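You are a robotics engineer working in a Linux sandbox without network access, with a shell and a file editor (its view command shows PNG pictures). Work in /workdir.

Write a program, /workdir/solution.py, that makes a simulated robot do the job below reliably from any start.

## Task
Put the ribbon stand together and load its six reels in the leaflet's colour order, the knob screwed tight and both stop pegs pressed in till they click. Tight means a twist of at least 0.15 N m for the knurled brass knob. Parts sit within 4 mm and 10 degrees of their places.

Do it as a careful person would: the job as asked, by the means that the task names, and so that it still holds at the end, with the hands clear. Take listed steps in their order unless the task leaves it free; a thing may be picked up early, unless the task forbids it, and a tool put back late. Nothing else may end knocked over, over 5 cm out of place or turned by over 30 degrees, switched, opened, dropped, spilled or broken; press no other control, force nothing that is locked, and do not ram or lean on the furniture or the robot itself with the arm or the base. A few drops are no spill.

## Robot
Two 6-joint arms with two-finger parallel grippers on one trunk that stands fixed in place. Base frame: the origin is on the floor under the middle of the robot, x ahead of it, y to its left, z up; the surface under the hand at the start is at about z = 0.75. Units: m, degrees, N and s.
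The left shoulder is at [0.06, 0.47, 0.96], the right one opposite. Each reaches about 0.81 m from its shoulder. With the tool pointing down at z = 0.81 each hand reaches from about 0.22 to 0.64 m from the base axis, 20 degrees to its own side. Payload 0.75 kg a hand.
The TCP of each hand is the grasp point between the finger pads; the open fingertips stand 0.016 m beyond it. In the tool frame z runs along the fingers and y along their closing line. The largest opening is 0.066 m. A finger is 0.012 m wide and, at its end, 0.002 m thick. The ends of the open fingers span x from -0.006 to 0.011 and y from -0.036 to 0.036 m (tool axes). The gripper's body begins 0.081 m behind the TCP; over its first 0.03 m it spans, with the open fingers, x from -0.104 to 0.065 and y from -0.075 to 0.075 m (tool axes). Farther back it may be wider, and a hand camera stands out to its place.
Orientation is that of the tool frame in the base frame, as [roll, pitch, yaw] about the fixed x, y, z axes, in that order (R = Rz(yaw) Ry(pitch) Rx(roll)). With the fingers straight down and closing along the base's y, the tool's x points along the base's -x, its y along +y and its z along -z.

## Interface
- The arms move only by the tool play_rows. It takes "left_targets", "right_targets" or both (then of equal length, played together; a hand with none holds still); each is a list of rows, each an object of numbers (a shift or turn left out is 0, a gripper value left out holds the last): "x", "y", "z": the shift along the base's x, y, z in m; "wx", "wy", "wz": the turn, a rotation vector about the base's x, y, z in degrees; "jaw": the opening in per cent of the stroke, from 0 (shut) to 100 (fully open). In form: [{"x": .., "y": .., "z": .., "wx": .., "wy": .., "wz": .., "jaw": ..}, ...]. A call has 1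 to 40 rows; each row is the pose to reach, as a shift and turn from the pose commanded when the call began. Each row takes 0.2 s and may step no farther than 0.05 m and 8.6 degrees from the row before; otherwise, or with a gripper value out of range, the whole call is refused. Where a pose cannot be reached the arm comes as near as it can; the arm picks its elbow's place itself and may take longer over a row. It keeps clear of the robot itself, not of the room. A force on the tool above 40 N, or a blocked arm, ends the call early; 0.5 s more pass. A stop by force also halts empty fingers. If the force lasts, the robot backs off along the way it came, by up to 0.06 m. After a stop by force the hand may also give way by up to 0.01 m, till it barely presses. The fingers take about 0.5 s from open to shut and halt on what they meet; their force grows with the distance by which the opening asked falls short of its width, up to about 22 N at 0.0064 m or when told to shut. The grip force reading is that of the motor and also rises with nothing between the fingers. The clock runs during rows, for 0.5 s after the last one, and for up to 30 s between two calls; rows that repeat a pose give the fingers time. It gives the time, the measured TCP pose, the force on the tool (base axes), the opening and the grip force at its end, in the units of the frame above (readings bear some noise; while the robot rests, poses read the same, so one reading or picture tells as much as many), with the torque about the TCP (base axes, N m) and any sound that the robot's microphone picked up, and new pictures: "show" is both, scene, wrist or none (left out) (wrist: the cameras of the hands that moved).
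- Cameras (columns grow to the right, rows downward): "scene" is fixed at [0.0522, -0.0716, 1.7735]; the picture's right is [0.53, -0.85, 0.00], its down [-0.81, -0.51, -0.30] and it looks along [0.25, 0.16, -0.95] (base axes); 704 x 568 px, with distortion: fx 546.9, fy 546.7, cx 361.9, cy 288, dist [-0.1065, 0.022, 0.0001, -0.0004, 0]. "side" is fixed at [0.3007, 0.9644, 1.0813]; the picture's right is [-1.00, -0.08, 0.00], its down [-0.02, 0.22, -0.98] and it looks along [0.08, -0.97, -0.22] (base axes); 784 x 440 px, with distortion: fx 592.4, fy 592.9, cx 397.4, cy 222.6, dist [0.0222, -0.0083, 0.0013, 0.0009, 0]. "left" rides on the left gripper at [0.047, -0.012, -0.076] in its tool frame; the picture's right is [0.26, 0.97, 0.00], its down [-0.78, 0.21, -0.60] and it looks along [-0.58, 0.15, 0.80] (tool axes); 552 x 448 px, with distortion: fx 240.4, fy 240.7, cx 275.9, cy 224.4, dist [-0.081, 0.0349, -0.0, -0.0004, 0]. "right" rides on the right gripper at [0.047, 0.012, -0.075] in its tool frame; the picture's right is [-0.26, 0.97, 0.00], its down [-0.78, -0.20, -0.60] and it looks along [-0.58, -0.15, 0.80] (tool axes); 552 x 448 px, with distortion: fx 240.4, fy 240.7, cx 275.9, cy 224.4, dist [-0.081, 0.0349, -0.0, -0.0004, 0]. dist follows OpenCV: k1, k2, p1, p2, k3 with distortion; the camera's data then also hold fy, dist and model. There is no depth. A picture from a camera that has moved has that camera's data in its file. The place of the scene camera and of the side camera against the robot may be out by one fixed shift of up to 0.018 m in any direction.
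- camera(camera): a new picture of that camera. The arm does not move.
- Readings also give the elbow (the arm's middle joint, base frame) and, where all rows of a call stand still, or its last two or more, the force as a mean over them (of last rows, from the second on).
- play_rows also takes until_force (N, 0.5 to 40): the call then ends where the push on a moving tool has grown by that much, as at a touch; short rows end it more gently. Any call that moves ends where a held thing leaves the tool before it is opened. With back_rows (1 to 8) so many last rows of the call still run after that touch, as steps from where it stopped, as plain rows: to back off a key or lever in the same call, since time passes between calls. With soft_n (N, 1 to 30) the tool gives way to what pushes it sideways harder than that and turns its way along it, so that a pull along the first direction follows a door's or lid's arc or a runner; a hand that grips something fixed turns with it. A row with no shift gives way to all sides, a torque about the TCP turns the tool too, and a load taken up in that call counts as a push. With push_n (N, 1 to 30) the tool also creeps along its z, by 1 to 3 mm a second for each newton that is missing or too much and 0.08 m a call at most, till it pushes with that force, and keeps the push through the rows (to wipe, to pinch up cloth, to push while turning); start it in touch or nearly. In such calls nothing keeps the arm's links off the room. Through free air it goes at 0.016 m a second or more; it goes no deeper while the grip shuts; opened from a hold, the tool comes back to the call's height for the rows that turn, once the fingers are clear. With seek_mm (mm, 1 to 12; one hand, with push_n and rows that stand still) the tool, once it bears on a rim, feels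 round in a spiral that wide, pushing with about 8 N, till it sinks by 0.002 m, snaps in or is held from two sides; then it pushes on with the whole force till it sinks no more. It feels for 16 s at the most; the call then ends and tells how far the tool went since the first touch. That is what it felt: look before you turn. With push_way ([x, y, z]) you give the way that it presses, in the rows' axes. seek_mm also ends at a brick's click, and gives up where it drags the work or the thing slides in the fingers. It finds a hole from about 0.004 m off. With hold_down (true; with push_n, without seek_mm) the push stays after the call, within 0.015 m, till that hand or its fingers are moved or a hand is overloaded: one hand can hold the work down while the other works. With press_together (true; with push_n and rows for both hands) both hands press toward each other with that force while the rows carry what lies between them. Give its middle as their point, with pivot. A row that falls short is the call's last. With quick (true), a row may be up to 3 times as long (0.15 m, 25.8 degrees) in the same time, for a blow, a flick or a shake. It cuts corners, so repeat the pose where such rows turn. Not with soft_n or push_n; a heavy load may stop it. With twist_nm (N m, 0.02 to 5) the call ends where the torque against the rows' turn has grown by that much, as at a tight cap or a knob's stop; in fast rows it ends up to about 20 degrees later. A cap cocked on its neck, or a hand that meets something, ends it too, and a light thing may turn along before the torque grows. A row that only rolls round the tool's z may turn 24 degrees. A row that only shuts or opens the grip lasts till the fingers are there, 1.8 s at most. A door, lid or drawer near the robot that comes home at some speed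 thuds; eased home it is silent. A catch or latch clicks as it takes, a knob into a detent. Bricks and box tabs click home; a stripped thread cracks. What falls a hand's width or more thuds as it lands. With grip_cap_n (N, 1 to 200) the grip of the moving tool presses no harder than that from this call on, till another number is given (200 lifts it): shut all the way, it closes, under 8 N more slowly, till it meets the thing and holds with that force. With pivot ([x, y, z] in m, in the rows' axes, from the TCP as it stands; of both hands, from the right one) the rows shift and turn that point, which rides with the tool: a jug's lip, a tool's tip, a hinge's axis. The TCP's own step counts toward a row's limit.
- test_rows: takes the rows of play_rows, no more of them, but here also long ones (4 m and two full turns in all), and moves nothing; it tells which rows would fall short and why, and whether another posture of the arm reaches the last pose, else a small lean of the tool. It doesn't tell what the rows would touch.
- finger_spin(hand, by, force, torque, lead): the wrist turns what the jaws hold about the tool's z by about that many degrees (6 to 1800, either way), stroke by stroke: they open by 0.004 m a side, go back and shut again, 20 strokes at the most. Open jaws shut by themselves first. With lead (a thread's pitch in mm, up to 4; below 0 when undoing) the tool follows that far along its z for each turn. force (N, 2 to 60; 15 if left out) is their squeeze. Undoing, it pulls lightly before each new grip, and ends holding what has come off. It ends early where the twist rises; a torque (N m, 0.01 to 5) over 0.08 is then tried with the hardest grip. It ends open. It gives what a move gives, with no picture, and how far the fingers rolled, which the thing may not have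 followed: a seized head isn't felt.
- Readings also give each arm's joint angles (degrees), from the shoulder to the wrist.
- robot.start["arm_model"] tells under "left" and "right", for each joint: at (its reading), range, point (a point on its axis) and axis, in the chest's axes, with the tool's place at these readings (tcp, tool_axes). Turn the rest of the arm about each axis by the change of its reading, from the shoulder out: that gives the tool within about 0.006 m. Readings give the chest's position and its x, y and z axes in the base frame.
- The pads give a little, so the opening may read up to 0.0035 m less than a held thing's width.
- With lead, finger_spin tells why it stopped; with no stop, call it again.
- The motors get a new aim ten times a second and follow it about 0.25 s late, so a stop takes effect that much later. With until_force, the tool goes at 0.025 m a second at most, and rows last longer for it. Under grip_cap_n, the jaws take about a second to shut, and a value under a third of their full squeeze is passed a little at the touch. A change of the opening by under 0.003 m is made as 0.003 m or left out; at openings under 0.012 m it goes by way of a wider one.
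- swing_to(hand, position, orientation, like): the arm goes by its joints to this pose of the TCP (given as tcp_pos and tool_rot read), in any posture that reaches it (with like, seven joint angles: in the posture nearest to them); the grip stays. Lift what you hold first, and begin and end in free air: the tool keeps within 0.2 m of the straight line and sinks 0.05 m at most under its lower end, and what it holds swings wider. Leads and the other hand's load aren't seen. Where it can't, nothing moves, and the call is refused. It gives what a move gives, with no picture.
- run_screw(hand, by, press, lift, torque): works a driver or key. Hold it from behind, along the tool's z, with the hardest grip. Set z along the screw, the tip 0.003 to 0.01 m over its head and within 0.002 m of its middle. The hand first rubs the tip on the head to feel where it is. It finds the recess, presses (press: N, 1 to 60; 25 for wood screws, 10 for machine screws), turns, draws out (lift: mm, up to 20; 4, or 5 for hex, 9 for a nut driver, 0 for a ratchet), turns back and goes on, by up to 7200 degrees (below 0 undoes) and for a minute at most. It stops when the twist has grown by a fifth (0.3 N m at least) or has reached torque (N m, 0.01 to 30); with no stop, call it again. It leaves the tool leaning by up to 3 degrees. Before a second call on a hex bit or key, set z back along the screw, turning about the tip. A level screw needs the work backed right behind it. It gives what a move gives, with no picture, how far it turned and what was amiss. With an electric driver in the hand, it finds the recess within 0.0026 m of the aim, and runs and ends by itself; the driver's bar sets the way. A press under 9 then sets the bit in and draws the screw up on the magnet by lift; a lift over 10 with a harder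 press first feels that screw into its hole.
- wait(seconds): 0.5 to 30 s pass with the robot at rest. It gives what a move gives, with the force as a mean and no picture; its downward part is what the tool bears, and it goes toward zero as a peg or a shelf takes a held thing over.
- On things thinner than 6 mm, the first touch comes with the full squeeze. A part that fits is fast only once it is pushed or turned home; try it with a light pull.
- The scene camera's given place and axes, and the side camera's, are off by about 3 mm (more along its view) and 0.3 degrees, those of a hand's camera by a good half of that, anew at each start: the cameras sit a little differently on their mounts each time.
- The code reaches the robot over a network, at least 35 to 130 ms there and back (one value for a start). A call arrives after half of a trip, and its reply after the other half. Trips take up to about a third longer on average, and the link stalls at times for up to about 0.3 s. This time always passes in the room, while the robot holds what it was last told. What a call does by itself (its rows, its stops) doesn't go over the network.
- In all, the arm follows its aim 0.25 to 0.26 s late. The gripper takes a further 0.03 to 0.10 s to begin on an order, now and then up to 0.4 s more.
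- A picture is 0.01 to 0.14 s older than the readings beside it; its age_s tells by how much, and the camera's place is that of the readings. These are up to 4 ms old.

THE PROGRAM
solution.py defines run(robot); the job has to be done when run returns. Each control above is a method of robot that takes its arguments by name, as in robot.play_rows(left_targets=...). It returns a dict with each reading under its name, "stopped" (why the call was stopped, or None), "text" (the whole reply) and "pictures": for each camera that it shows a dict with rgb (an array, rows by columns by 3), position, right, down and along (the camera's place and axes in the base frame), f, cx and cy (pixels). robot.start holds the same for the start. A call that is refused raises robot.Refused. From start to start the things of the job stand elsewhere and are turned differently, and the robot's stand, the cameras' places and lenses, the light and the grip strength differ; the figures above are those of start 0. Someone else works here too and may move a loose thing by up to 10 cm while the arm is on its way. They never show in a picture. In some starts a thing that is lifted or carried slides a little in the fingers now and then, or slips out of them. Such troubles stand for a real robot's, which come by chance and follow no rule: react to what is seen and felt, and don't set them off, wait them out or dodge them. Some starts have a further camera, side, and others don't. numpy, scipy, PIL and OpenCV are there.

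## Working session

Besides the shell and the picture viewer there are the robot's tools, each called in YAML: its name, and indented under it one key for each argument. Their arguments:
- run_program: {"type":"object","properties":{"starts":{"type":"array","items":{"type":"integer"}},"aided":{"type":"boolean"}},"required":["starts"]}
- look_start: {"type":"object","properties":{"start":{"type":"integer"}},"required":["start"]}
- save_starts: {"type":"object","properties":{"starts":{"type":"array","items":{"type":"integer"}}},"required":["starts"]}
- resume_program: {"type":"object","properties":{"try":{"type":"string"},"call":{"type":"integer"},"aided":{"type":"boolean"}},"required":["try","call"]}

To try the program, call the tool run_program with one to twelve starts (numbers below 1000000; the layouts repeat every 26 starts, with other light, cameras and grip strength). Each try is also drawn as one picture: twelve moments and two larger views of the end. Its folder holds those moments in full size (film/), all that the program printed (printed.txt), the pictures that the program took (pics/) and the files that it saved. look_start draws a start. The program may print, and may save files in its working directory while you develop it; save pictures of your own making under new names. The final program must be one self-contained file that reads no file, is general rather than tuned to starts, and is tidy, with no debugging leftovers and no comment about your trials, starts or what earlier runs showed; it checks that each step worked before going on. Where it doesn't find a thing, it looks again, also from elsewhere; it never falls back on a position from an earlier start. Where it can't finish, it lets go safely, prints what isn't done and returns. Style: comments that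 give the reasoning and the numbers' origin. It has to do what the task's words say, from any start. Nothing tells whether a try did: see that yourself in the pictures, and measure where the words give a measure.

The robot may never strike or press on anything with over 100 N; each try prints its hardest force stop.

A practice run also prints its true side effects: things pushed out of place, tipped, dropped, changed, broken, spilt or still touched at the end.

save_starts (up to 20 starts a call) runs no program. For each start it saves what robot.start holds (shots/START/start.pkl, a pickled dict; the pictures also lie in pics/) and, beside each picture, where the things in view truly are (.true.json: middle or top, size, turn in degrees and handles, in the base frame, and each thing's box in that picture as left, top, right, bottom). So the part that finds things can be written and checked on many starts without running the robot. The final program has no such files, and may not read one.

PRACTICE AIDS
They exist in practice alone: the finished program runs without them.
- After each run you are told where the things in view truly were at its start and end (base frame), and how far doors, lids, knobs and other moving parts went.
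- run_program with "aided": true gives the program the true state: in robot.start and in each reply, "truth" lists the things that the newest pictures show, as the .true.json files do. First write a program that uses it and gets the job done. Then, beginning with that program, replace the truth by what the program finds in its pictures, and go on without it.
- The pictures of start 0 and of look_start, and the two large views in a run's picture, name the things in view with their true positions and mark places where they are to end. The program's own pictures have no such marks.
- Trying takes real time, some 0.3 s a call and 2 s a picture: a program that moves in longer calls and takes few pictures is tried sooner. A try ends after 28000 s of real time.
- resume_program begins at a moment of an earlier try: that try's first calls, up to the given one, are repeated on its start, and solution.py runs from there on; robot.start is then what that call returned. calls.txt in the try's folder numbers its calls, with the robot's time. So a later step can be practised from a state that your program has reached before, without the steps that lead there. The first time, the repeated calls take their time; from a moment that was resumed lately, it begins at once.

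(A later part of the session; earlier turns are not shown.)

View /workdir/v/a.png

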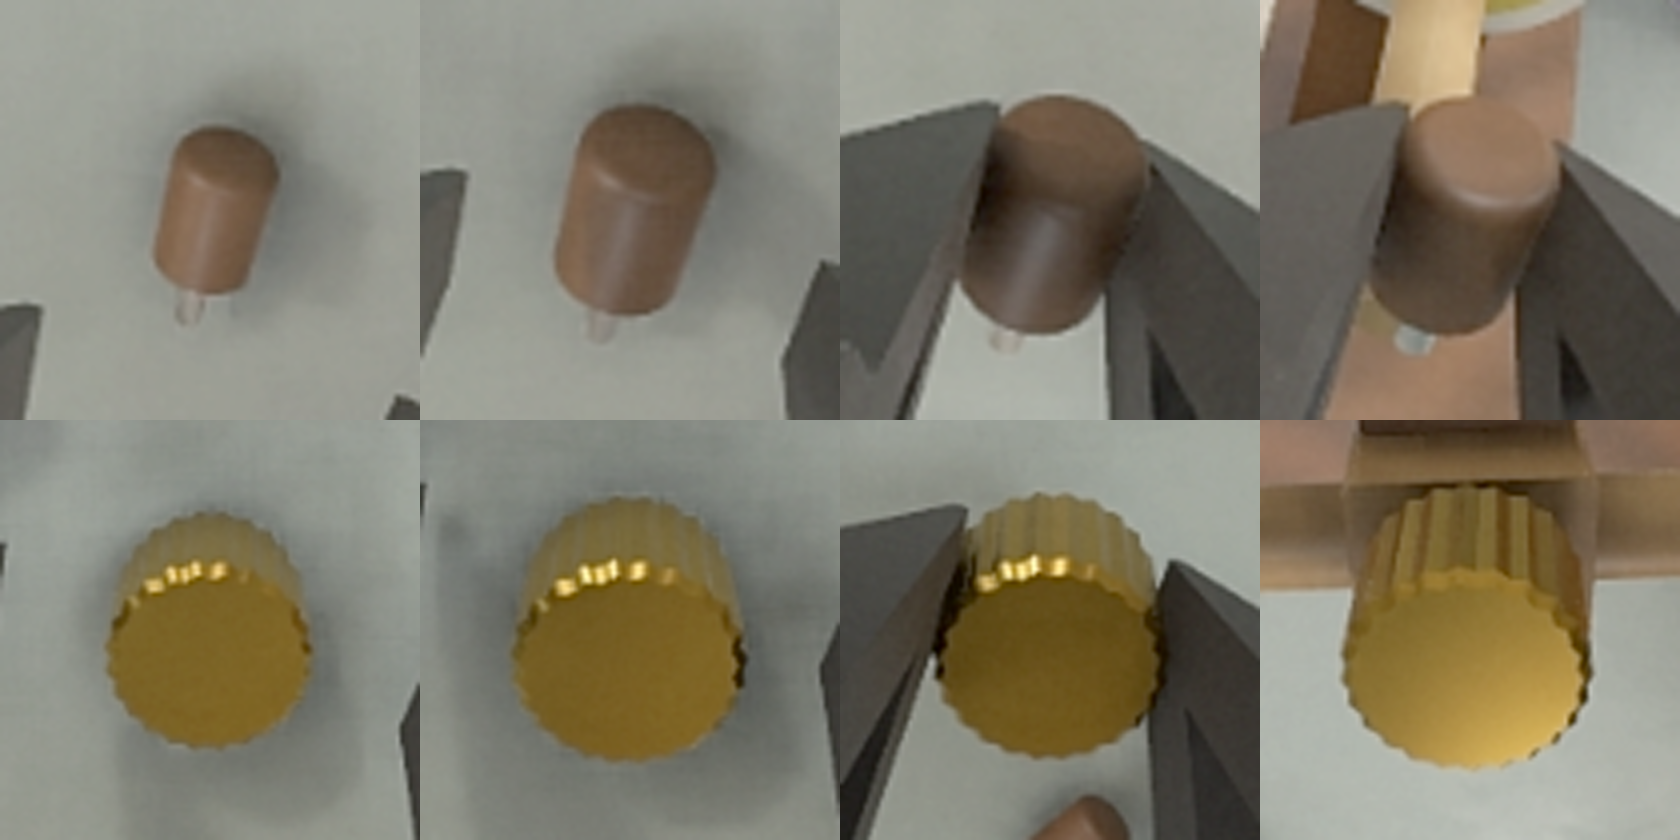

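```bash
cd /workdir && ls src exp dev && wc -l src/* exp/* dev/*
```

```text
dev:
a_e3.py
a_e3b.py
a_e4.py
a_tmp.py
build.sh
c_fing.py
c_parts.py
c_stand.py
crops.py
layouts.py
lib.py
mont.py
shots.py
t_f.py
t_f2.py
t_kin.py
t_m.py
t_stand.py

exp:
common.py
e1.py
e10.py
e11.py
e12.py
e13.py
e14.py
e15.py
e16.py
e17.py
e2.py
e3.py
e4.py
e5.py
e6.py
e7.py
e8.py
e9.py
lab.py

src:
a_geom.py
b_fit.py
c_parts.py
d_arm.py
   151 src/a_geom.py
   297 src/b_fit.py
   126 src/c_parts.py
   307 src/d_arm.py
    46 exp/common.py
    23 exp/e1.py
    30 exp/e10.py
    31 exp/e11.py
    20 exp/e12.py
    32 exp/e13.py
    18 exp/e14.py
    54 exp/e15.py
    43 exp/e16.py
    36 exp/e17.py
    22 exp/e2.py
    40 exp/e3.py
    32 exp/e4.py
    27 exp/e5.py
    22 exp/e6.py
    36 exp/e7.py
    40 exp/e8.py
    18 exp/e9.py
    94 exp/lab.py
    19 dev/a_e3.py
    25 dev/a_e3b.py
    23 dev/a_e4.py
    14 dev/a_tmp.py
     4 dev/build.sh
    31 dev/c_fing.py
    54 dev/c_parts.py
     7 dev/c_stand.py
    20 dev/crops.py
    37 dev/layouts.py
    49 dev/lib.py
    10 dev/mont.py
    21 dev/shots.py
    29 dev/t_f.py
    18 dev/t_f2.py
    13 dev/t_kin.py
     9 dev/t_m.py
    25 dev/t_stand.py
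  1953 total
```

```bash
cd /workdir && cat src/a_geom.py src/b_fit.py
```

```text
import copy
import math
from functools import partial
from itertools import combinations

import cv2
import numpy as np
from scipy import ndimage
from scipy.linalg import block_diag
from scipy.optimize import least_squares
from scipy.spatial.transform import Rotation

# ---------------------------------------------------------------------------
# Geometry helpers. A pose is a 4 x 4 matrix; lengths in m, angles in degrees.
# ---------------------------------------------------------------------------
UP = np.array([0.0, 0.0, 1.0])


def vec(*values):
    return np.array(values, float)


def norm(v):
    return math.sqrt(float(np.dot(v, v)))


def unit(v):
    return np.asarray(v, float) / max(norm(v), 1e-12)


def wrap(angle):
    return (angle + 180.0) % 360.0 - 180.0


def heading(angle):
    return vec(math.cos(math.radians(angle)), math.sin(math.radians(angle)), 0.0)


def bearing(v):
    return np.degrees(np.arctan2(v[..., 1], v[..., 0]))


def angle_between(a, b):
    return math.degrees(math.acos(max(-1.0, min(1.0, unit(a) @ unit(b)))))


def rot(rotvec):
    return cv2.Rodrigues(np.radians(np.asarray(rotvec, float)))[0]


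def rotvec(R):
    return Rotation.from_matrix(R).as_rotvec(degrees=True)


def about(axis, angle):
    """The rotation about axis 0, 1 or 2. Like pose, inv, forward and inverse, it takes one or many."""
    c, s = np.cos(np.radians(angle)), np.sin(np.radians(angle))
    i, j = (axis + 1) % 3, (axis + 2) % 3
    R = np.zeros(np.shape(angle) + (3, 3))
    R[..., axis, axis], R[..., i, i], R[..., j, j], R[..., j, i], R[..., i, j] = 1.0, c, c, s, -s
    return R


rot_x, rot_y, rot_z = (partial(about, axis) for axis in range(3))


def turn_onto(a, b):
    """The smallest rotation that takes direction a to direction b."""
    return rot(unit(np.cross(a, b)) * angle_between(a, b))


def pose(R=None, p=(0, 0, 0)):
    R = np.eye(3) if R is None else R
    T = np.zeros(np.broadcast_shapes(R.shape[:-2], np.shape(p)[:-1]) + (4, 4))
    T[..., :3, :3], T[..., :3, 3], T[..., 3, 3] = R, p, 1.0
    return T


def inv(T):
    return np.linalg.inv(T)


def apply(T, points):
    return np.asarray(points, float) @ T[:3, :3].T + T[:3, 3]


def shifted(T, shift):
    return pose(T[..., :3, :3], T[..., :3, 3] + shift)


def between(A, B, share):
    """The pose that lies `share` of the way from A to B."""
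    return pose(rot(share * rotvec(B[:3, :3] @ A[:3, :3].T)) @ A[:3, :3], A[:3, 3] + share * (B[:3, 3] - A[:3, 3]))


def gap(A, B):
    """Distance and angle between two poses."""
    return norm(A[:3, 3] - B[:3, 3]), norm(rotvec(A[:3, :3] @ B[:3, :3].T))


def frame(z, x):
    """Rotation whose z axis is z and whose x axis lies as near to x as it can."""
    z = unit(z)
    x = unit(np.asarray(x, float) - z * (z @ x))
    return np.column_stack([x, np.cross(z, x), z])


# ---------------------------------------------------------------------------
# Arm kinematics. Link lengths and ranges are those of robot.start["arm_model"];
# its third joint is locked and left out.
# ---------------------------------------------------------------------------
SIDE = {"left": 1.0, "right": -1.0}
UPPER_ARM = vec(0.0595, 0.0, 0.3)
FOREARM = 0.3
WRIST_TO_TCP = 0.2
JOINT_LOW = vec(-175, -104, 2, -175, -105, -175)
JOINT_HIGH = vec(175, 70, 178, 175, 126, 175)


def shoulder(hand):
    return vec(0.06, 0.47 * SIDE[hand], 0.96)


def forward(hand, q):
    """Tool pose, elbow and wrist for six joint angles."""
    s = SIDE[hand]
    R = rot_z(-s * q[..., 0])
    elbow = shoulder(hand) + R @ rot_y(q[..., 1]) @ UPPER_ARM
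    R = R @ rot_y(q[..., 1] + q[..., 2])
    wrist = elbow + FOREARM * R[..., 2]
    R = R @ rot_z(-s * q[..., 3]) @ rot_y(q[..., 4]) @ rot_z(-s * q[..., 5])
    return pose(R, wrist + WRIST_TO_TCP * R[..., 2]), elbow, wrist


def inverse(hand, T):
    """The elbow-up posture with the wrist bent forward that reaches T, ranges unchecked.

    Out of reach it gives a straight elbow, which lies outside the range that is used.
    """
    def arccos(x):
        return np.degrees(np.arccos(np.clip(x, -1.0, 1.0)))

    s = SIDE[hand]
    w = T[..., :3, 3] - WRIST_TO_TCP * T[..., :3, 2] - shoulder(hand)
    upper, reach = norm(UPPER_ARM), np.linalg.norm(w, axis=-1)
    crank = arccos(UPPER_ARM[2] / upper)
    elbow = crank + arccos((reach ** 2 - upper ** 2 - FOREARM ** 2) / (2 * upper * FOREARM))
    lift = arccos(w[..., 2] / reach) - crank - arccos((reach ** 2 + upper ** 2 - FOREARM ** 2) / (2 * upper * reach))
    M = np.swapaxes(rot_z(bearing(w)) @ rot_y(lift + elbow), -1, -2) @ T[..., :3, :3]
    spin = bearing(M[..., 2, :] * (-1, 1, 1))
    return np.stack([-s * bearing(w), lift, elbow, -s * bearing(M[..., 2]), arccos(M[..., 2, 2]), -s * spin], -1)
# ---------------------------------------------------------------------------
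# Pictures, and fitting the edges of a known shape to them.
# ---------------------------------------------------------------------------
class Picture:
    """One camera picture with its lens and the place that the robot gives for it."""

    def __init__(self, data):
        self.rgb = np.asarray(data["rgb"], np.float32)
        self.soft = cv2.GaussianBlur(self.rgb, (0, 0), 0.7)
        self.height, self.width = self.rgb.shape[:2]
        self.f = float(data["f"])
        self.K = np.array([[self.f, 0, data["cx"]], [0, data.get("fy", self.f), data["cy"]], [0, 0, 1]])
        self.dist = np.array(data.get("dist", np.zeros(5)), float)
        self.place = pose(frame(data["along"], data["right"]), data["position"])
        self.hidden = np.zeros((self.height, self.width), bool)

    def showing(self, rgb):
        """The same view with other pixels, and nothing masked."""
        other = copy.copy(self)
        other.rgb, other.soft, other.hidden = rgb, cv2.GaussianBlur(rgb, (0, 0), 0.7), np.zeros_like(self.hidden)
        return other

    def project(self, points):
        """Pixels of points given in the camera's axes."""
        points = np.asarray(points, float)
        xy = np.clip(points[..., :2] / np.maximum(points[..., 2:], 1e-4), -2.5, 2.5)
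        x, y = xy[..., 0], xy[..., 1]
        k1, k2, p1, p2, k3 = self.dist
        r2 = x * x + y * y
        gain = 1 + r2 * (k1 + r2 * (k2 + r2 * k3))
        u = x * gain + 2 * p1 * x * y + p2 * (r2 + 2 * x * x)
        v = y * gain + 2 * p2 * x * y + p1 * (r2 + 2 * y * y)
        return np.stack([self.K[0, 0] * u + self.K[0, 2], self.K[1, 1] * v + self.K[1, 2]], -1)

    def rays(self, pixels):
        """Directions (z = 1) in the camera's axes for pixels."""
        xy = cv2.undistortPoints(np.asarray(pixels, float).reshape(-1, 1, 2), self.K, self.dist)[:, 0]
        return np.column_stack([xy, np.ones(len(xy))])

    def sample(self, image, pixels):
        pixels = np.asarray(pixels, np.float32)
        return cv2.remap(image, pixels[..., 0], pixels[..., 1], cv2.INTER_LINEAR, borderMode=cv2.BORDER_REPLICATE)

    def shows(self, pixels):
        """Which pixels lie inside the picture and off the fingers."""
        u, v = np.rint(pixels[..., 0]).astype(int), np.rint(pixels[..., 1]).astype(int)
        inside = (u > 2) & (v > 2) & (u < self.width - 3) & (v < self.height - 3)
        return inside & ~self.hidden[np.clip(v, 0, self.height - 1), np.clip(u, 0, self.width - 1)]


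# Which way the colour (R, G, B) changes on leaving one stuff for another (None: whatever is
# behind, mostly the grey table). Red against blue tells wood from grey without heeding shadows.
ANY_STEP = vec(0, 0, 0)
LIGHTER = vec(0.45, 0.45, 0.45)
COOLER = vec(-1.0, 0.2, 0.8)


def colour_step(inside, outside):
    if inside == outside:
        return ANY_STEP
    if (inside, outside) == ("beech", "walnut"):
        return -LIGHTER
    if inside == "steel":
        return -COOLER if outside else ANY_STEP
    if inside == "brass":
        return vec(-0.3, -0.5, 1.0) if outside is None else ANY_STEP
    if inside in ("walnut", "beech") and outside in (None, "card", "steel"):
        return COOLER
    return ANY_STEP


class Shape:
    """A part as boxes and round rods along its own axes, with flat marks on their faces."""

    def __init__(self, spacing):
        self.spacing = spacing
        self.solids = []
        self.fixed = []

    def _add(self, points, along, face_a, face_b, out, solid, step):
        columns = [np.broadcast_to(c, points.shape) for c in (points, along, face_a, face_b, out, step)]
        self.fixed.append(np.column_stack(columns + [np.full(len(points), solid)]))

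    def _between(self, a, b):
        count = max(2, int(norm(b - a) / self.spacing))
        return a + np.outer((np.arange(count) + 0.5) / count, b - a)

    def _around(self, axis, radius):
        count = max(20, int(2 * math.pi * radius / self.spacing))
        turn = np.arange(count) * 2 * math.pi / count
        radial = np.zeros((count, 3))
        radial[:, (axis + 1) % 3], radial[:, (axis + 2) % 3] = np.cos(turn), np.sin(turn)
        return radial, np.cross(np.eye(3)[axis], radial)

    def box(self, low, high, stuff, edges=True):
        ends = np.array([low, high], float)
        self.solids.append(dict(low=ends[0], high=ends[1], stuff=stuff, axis=None))
        for i, j, k in ((0, 1, 2), (1, 2, 0), (2, 0, 1)) if edges else ():
            for a, b in ((0, 0), (0, 1), (1, 0), (1, 1)):
                line = ends.copy()
                line[:, j], line[:, k] = ends[a, j], ends[b, k]
                face_a, face_b = np.eye(3)[j] * (2 * a - 1), np.eye(3)[k] * (2 * b - 1)
                self._add(self._between(*line), np.eye(3)[i], face_a, face_b, face_a + face_b,
                          len(self.solids) - 1, ANY_STEP)

    def rod(self, axis, start, length, radius, stuff, rims=(0, 1), sides=True):
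        start = np.array(start, float)
        direction = np.eye(3)[axis]
        self.solids.append(dict(low=start, high=start + length * direction, stuff=stuff, axis=axis,
                                radius=radius, sides=sides))
        radial, along = self._around(axis, radius)
        for end in rims:
            cap = direction * (2 * end - 1)
            self._add(start + end * length * direction + radius * radial, along, cap, radial, cap + radial,
                      len(self.solids) - 1, ANY_STEP)

    def ring(self, centre, axis, facing, radius, step):
        """A circle drawn on a face; `step` is the change of colour going outward."""
        radial, along = self._around(axis, radius)
        face = facing * np.eye(3)[axis]
        self._add(np.array(centre, float) + radius * radial, along, face, face, radial, -1, step)

    def line(self, a, b, face, out, step):
        """A straight edge drawn on a face; `step` is the change of colour going toward `out`."""
        self._add(self._between(a, b), unit(b - a), face, face, unit(out), -1, step)

    def patch(self, centre, half_a, half_b, face, step):
        """A rectangle drawn on a face."""
        centre, half_a, half_b = (np.array(v, float) for v in (centre, half_a, half_b))
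        for out, along in ((half_a, half_b), (-half_a, half_b), (half_b, half_a), (-half_b, half_a)):
            self.line(centre + out - along, centre + out + along, face, out, step)

    def spans(self, eye, rays):
        """Where each ray (eye + t * ray) enters and leaves each solid; row 0 stands for no solid."""
        rays = np.where(np.abs(rays) < 1e-9, 1e-9, rays)
        enter, leave = [np.full(len(rays), np.inf)], [np.full(len(rays), -np.inf)]
        for s in self.solids:
            t = np.stack([(s["low"] - eye) / rays, (s["high"] - eye) / rays])
            if s["axis"] is None:
                near, far = t.min(0).max(1), t.max(0).min(1)
            else:
                across = [k for k in range(3) if k != s["axis"]]
                o, d = (eye - s["low"])[across], rays[:, across]
                a, b = (d * d).sum(1), d @ o
                root = b * b - a * (o @ o - s["radius"] ** 2)
                half = np.where(root > 0, np.sqrt(np.abs(root)), -1.0)
                near = np.maximum((-b - half) / a, t.min(0)[:, s["axis"]])
                far = np.minimum((-b + half) / a, t.max(0)[:, s["axis"]])
            hit = (far > near) & (far > 0)
            enter.append(np.where(hit, near, np.inf))
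            leave.append(np.where(hit, far, -np.inf))
        return np.array(enter), np.array(leave)

    def hides(self, eye, points):
        """Which points lie behind the shape; a graze of under 1 mm is an edge of its own."""
        rays = points - eye
        length = np.linalg.norm(rays, axis=1)
        enter, leave = self.spans(eye, rays / length[:, None])
        return (np.minimum(leave, length) - enter > 0.001).any(0)

    def edges(self, eye):
        """The edge points seen from `eye`: place, direction, outward side and colour step."""
        rows = list(self.fixed)
        for index, s in enumerate(self.solids):
            if s["axis"] is None or not s["sides"]:
                continue
            direction = np.eye(3)[s["axis"]]
            toward = (eye - s["low"]) * (1 - direction)
            cos = s["radius"] / norm(toward)
            for sign in (-1, 1) if cos < 1 else ():
                out = cos * unit(toward) + sign * math.sqrt(1 - cos * cos) * np.cross(direction, unit(toward))
                points = self._between(s["low"], s["high"]) + s["radius"] * out
                columns = (points, direction, toward, -toward, out, ANY_STEP)
                rows.append(np.column_stack([np.broadcast_to(c, points.shape) for c in columns]
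                                            + [np.full(len(points), index)]))
        rows = np.vstack(rows)
        view = eye - rows[:, :3]
        view /= np.linalg.norm(view, axis=1)[:, None]
        front_a, front_b = (rows[:, 6:9] * view).sum(1), (rows[:, 9:12] * view).sum(1)
        keep = np.where(rows[:, 18] < 0, front_a > 0.15, (front_a > 0) | (front_b > 0))
        keep &= np.abs((rows[:, 3:6] * view).sum(1)) < 0.97
        keep[keep] = ~self.hides(eye, rows[keep, :3])
        rows, outline = rows[keep], ((front_a > 0) != (front_b > 0))[keep]
        points, out, step = rows[:, :3], rows[:, 12:15], rows[:, 15:18].copy()
        behind = self.spans(eye, points + 0.0007 * out - eye)[0].argmin(0) - 1
        stuffs = [s["stuff"] for s in self.solids] + [None]
        for own, other in set(zip(rows[outline, 18].astype(int), behind[outline])):
            step[outline & (rows[:, 18] == own) & (behind == other)] = colour_step(stuffs[own], stuffs[other])
        return points, rows[:, 3:6], out, step


def visible_edges(picture, shape, X, screens=()):
    """Edge points of `shape` at pose X (camera axes), with their pixels and outward picture normals.

    `screens` are (shape, pose) pairs of other things that may stand in front.
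    """
    points, along, out, step = shape.edges(inv(X)[:3, 3])
    seen = apply(X, points)
    pixels = picture.project(seen)
    keep = (seen[:, 2] > 0.02) & picture.shows(pixels)
    for other, Y in screens:
        keep &= ~other.hides(inv(Y)[:3, 3], apply(inv(Y), seen))
    points, along, out, step, pixels = (a[keep] for a in (points, along, out, step, pixels))
    tangent = picture.project(apply(X, points + 1e-4 * along)) - pixels
    stretch = np.linalg.norm(tangent, axis=1) + 1e-9
    normal = tangent[:, ::-1] * (1, -1) / stretch[:, None]
    normal *= np.sign(((picture.project(apply(X, points + 1e-4 * out)) - pixels) * normal).sum(1) + 1e-12)[:, None]
    # Points closer than 3 px share their error, so they count for less; so do edges of unknown colours.
    weight = np.minimum(1.0, stretch * 1e4 * shape.spacing / 3.0) * np.where(step.any(1), 1.0, 0.5)
    return points, pixels, normal, step, weight


def edge_profiles(picture, pixels, normal, step, offsets):
    """How strongly the expected colour step shows at each offset along each normal."""
    spots = pixels[:, None] + offsets[None, :, None] * normal[:, None]
    side = normal[:, None, ::-1] * (1, -1)
    colours = sum(picture.sample(picture.soft, spots + k * side) for k in (-1, 0, 1)) / 3
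    slope = np.gradient(colours, offsets, axis=1)
    response = np.where(step.any(1)[:, None], (slope * step[:, None]).sum(2), 0.6 * np.linalg.norm(slope, axis=2))
    return response * picture.shows(spots), colours.mean(2)


def twist(X, delta):
    """X moved by a turn (rad) and a shift (m) given in its own axes."""
    return X @ pose(cv2.Rodrigues(delta[:3])[0], delta[3:])


class Fit:
    """A fitted pose, the share of the expected edges that were found, their amount and the pose's covariance."""

    def __init__(self, X, share=0.0, amount=0.0, covariance=None):
        self.X, self.share, self.amount, self.covariance = X, share, amount, covariance


def fit_shape(picture, shape, X, spread, reaches=(8, 5, 3, 2, 2), screens=(), prior=None):
    """Refine pose X (camera axes) so that the shape's edges lie on the picture's.

    `spread` gives how far the pose may stray from `prior` (X if left out): three turns in
    degrees and three shifts in m, in the shape's axes. `reaches` are the search widths in px.
    """
    prior = X if prior is None else prior
    stiffness = 1.0 / np.concatenate([np.radians(spread[:3]), spread[3:]]) ** 2
    result = Fit(X)
    for reach in reaches:
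        points, pixels, normal, step, weight = visible_edges(picture, shape, X, screens)
        if len(points) < 8:
            return Fit(X)
        offsets = np.arange(-reach - 1, reach + 1.01, 0.5)
        response, light = edge_profiles(picture, pixels, normal, step, offsets)
        contrast = response / (light + 20.0)
        peak = np.zeros(response.shape, bool)
        peak[:, 1:-1] = (response[:, 1:-1] >= response[:, :-2]) & (response[:, 1:-1] > response[:, 2:])
        # A step of 1.5 % of the brightness per px stands clear of the grain.
        merit = np.where(peak & (contrast > 0.015), contrast / (np.abs(contrast) + 0.06), 0.0)
        best = (merit * np.exp(-0.5 * (offsets / (0.8 * reach)) ** 2)).argmax(1).clip(1, len(offsets) - 2)
        rows = np.arange(len(best))
        a, b, c = (response[rows, best + k] for k in (-1, 0, 1))
        found = offsets[best] + 0.25 * np.clip((a - c) / np.minimum(a - 2 * b + c, -1e-6), -1, 1)
        trust = weight * merit[rows, best]
        goal = (pixels * normal).sum(1) + found
        probes = [twist(X, d) for d in np.eye(6) * 1e-5]
        J = np.column_stack([((picture.project(apply(P, points)) - pixels) * normal).sum(1) / 1e-5 for P in probes])
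        for scale in (0.6 * reach, 0.4 * reach, 0.25 * reach):
            miss = goal - (picture.project(apply(X, points)) * normal).sum(1)
            w = trust / (1 + (miss / max(scale, 0.6)) ** 2) ** 2 / 0.5 ** 2
            away = inv(prior) @ X
            away = np.concatenate([cv2.Rodrigues(away[:3, :3])[0][:, 0], away[:3, :3].T @ away[:3, 3]])
            H = J.T @ (J * w[:, None]) + np.diag(stiffness)
            X = twist(X, np.linalg.solve(H, J.T @ (w * miss) - stiffness * away))
        amount = float(weight[(trust > 0) & (np.abs(miss) < 1.0)].sum())
        result = Fit(X, amount / weight.sum(), amount, np.linalg.inv(H))
    return result


def slide_search(picture, shape, X, reach, screens=(), count=1):
    """Poses near X, turned about the camera, whose edges best meet the picture's within `reach` px."""
    points, pixels, normal, step, weight = visible_edges(picture, shape, X, screens)
    if len(points) < 8:
        return [X]
    every = slice(None, None, max(1, len(points) // 150))
    seen, normal, step, weight = apply(X, points[every]), normal[every], step[every], weight[every]
    image = cv2.GaussianBlur(picture.rgb, (0, 0), 1.8)
    scale = ~picture.hidden[..., None] / (image.mean(2, keepdims=True) + 20.0)
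    slopes = [(np.gradient(image, axis=k) * scale).astype(np.float32) for k in (1, 0)]
    centre = unit(seen.mean(0))
    axes = frame(centre, (1, 0, 0))
    grid = np.arange(-reach, reach + 0.1, 2.0)
    turns = np.stack(np.meshgrid(grid, grid), -1).reshape(-1, 2) / picture.f
    turns = Rotation.from_rotvec(turns @ axes[:, :2].T).as_matrix()
    spots = picture.project(seen @ turns.transpose(0, 2, 1))
    slope = sum(picture.sample(slopes[k], spots) * normal[:, k, None] for k in (0, 1))
    contrast = np.where(step.any(1), np.maximum((slope * step).sum(2), 0), 0.6 * np.linalg.norm(slope, axis=2))
    score = ((contrast / (contrast + 0.03)) @ weight).reshape(len(grid), -1)
    tops = np.flatnonzero(score == ndimage.maximum_filter(score, 5))
    return [pose(turns[k]) @ X for k in tops[np.argsort(-score.ravel()[tops])][:count]]
```

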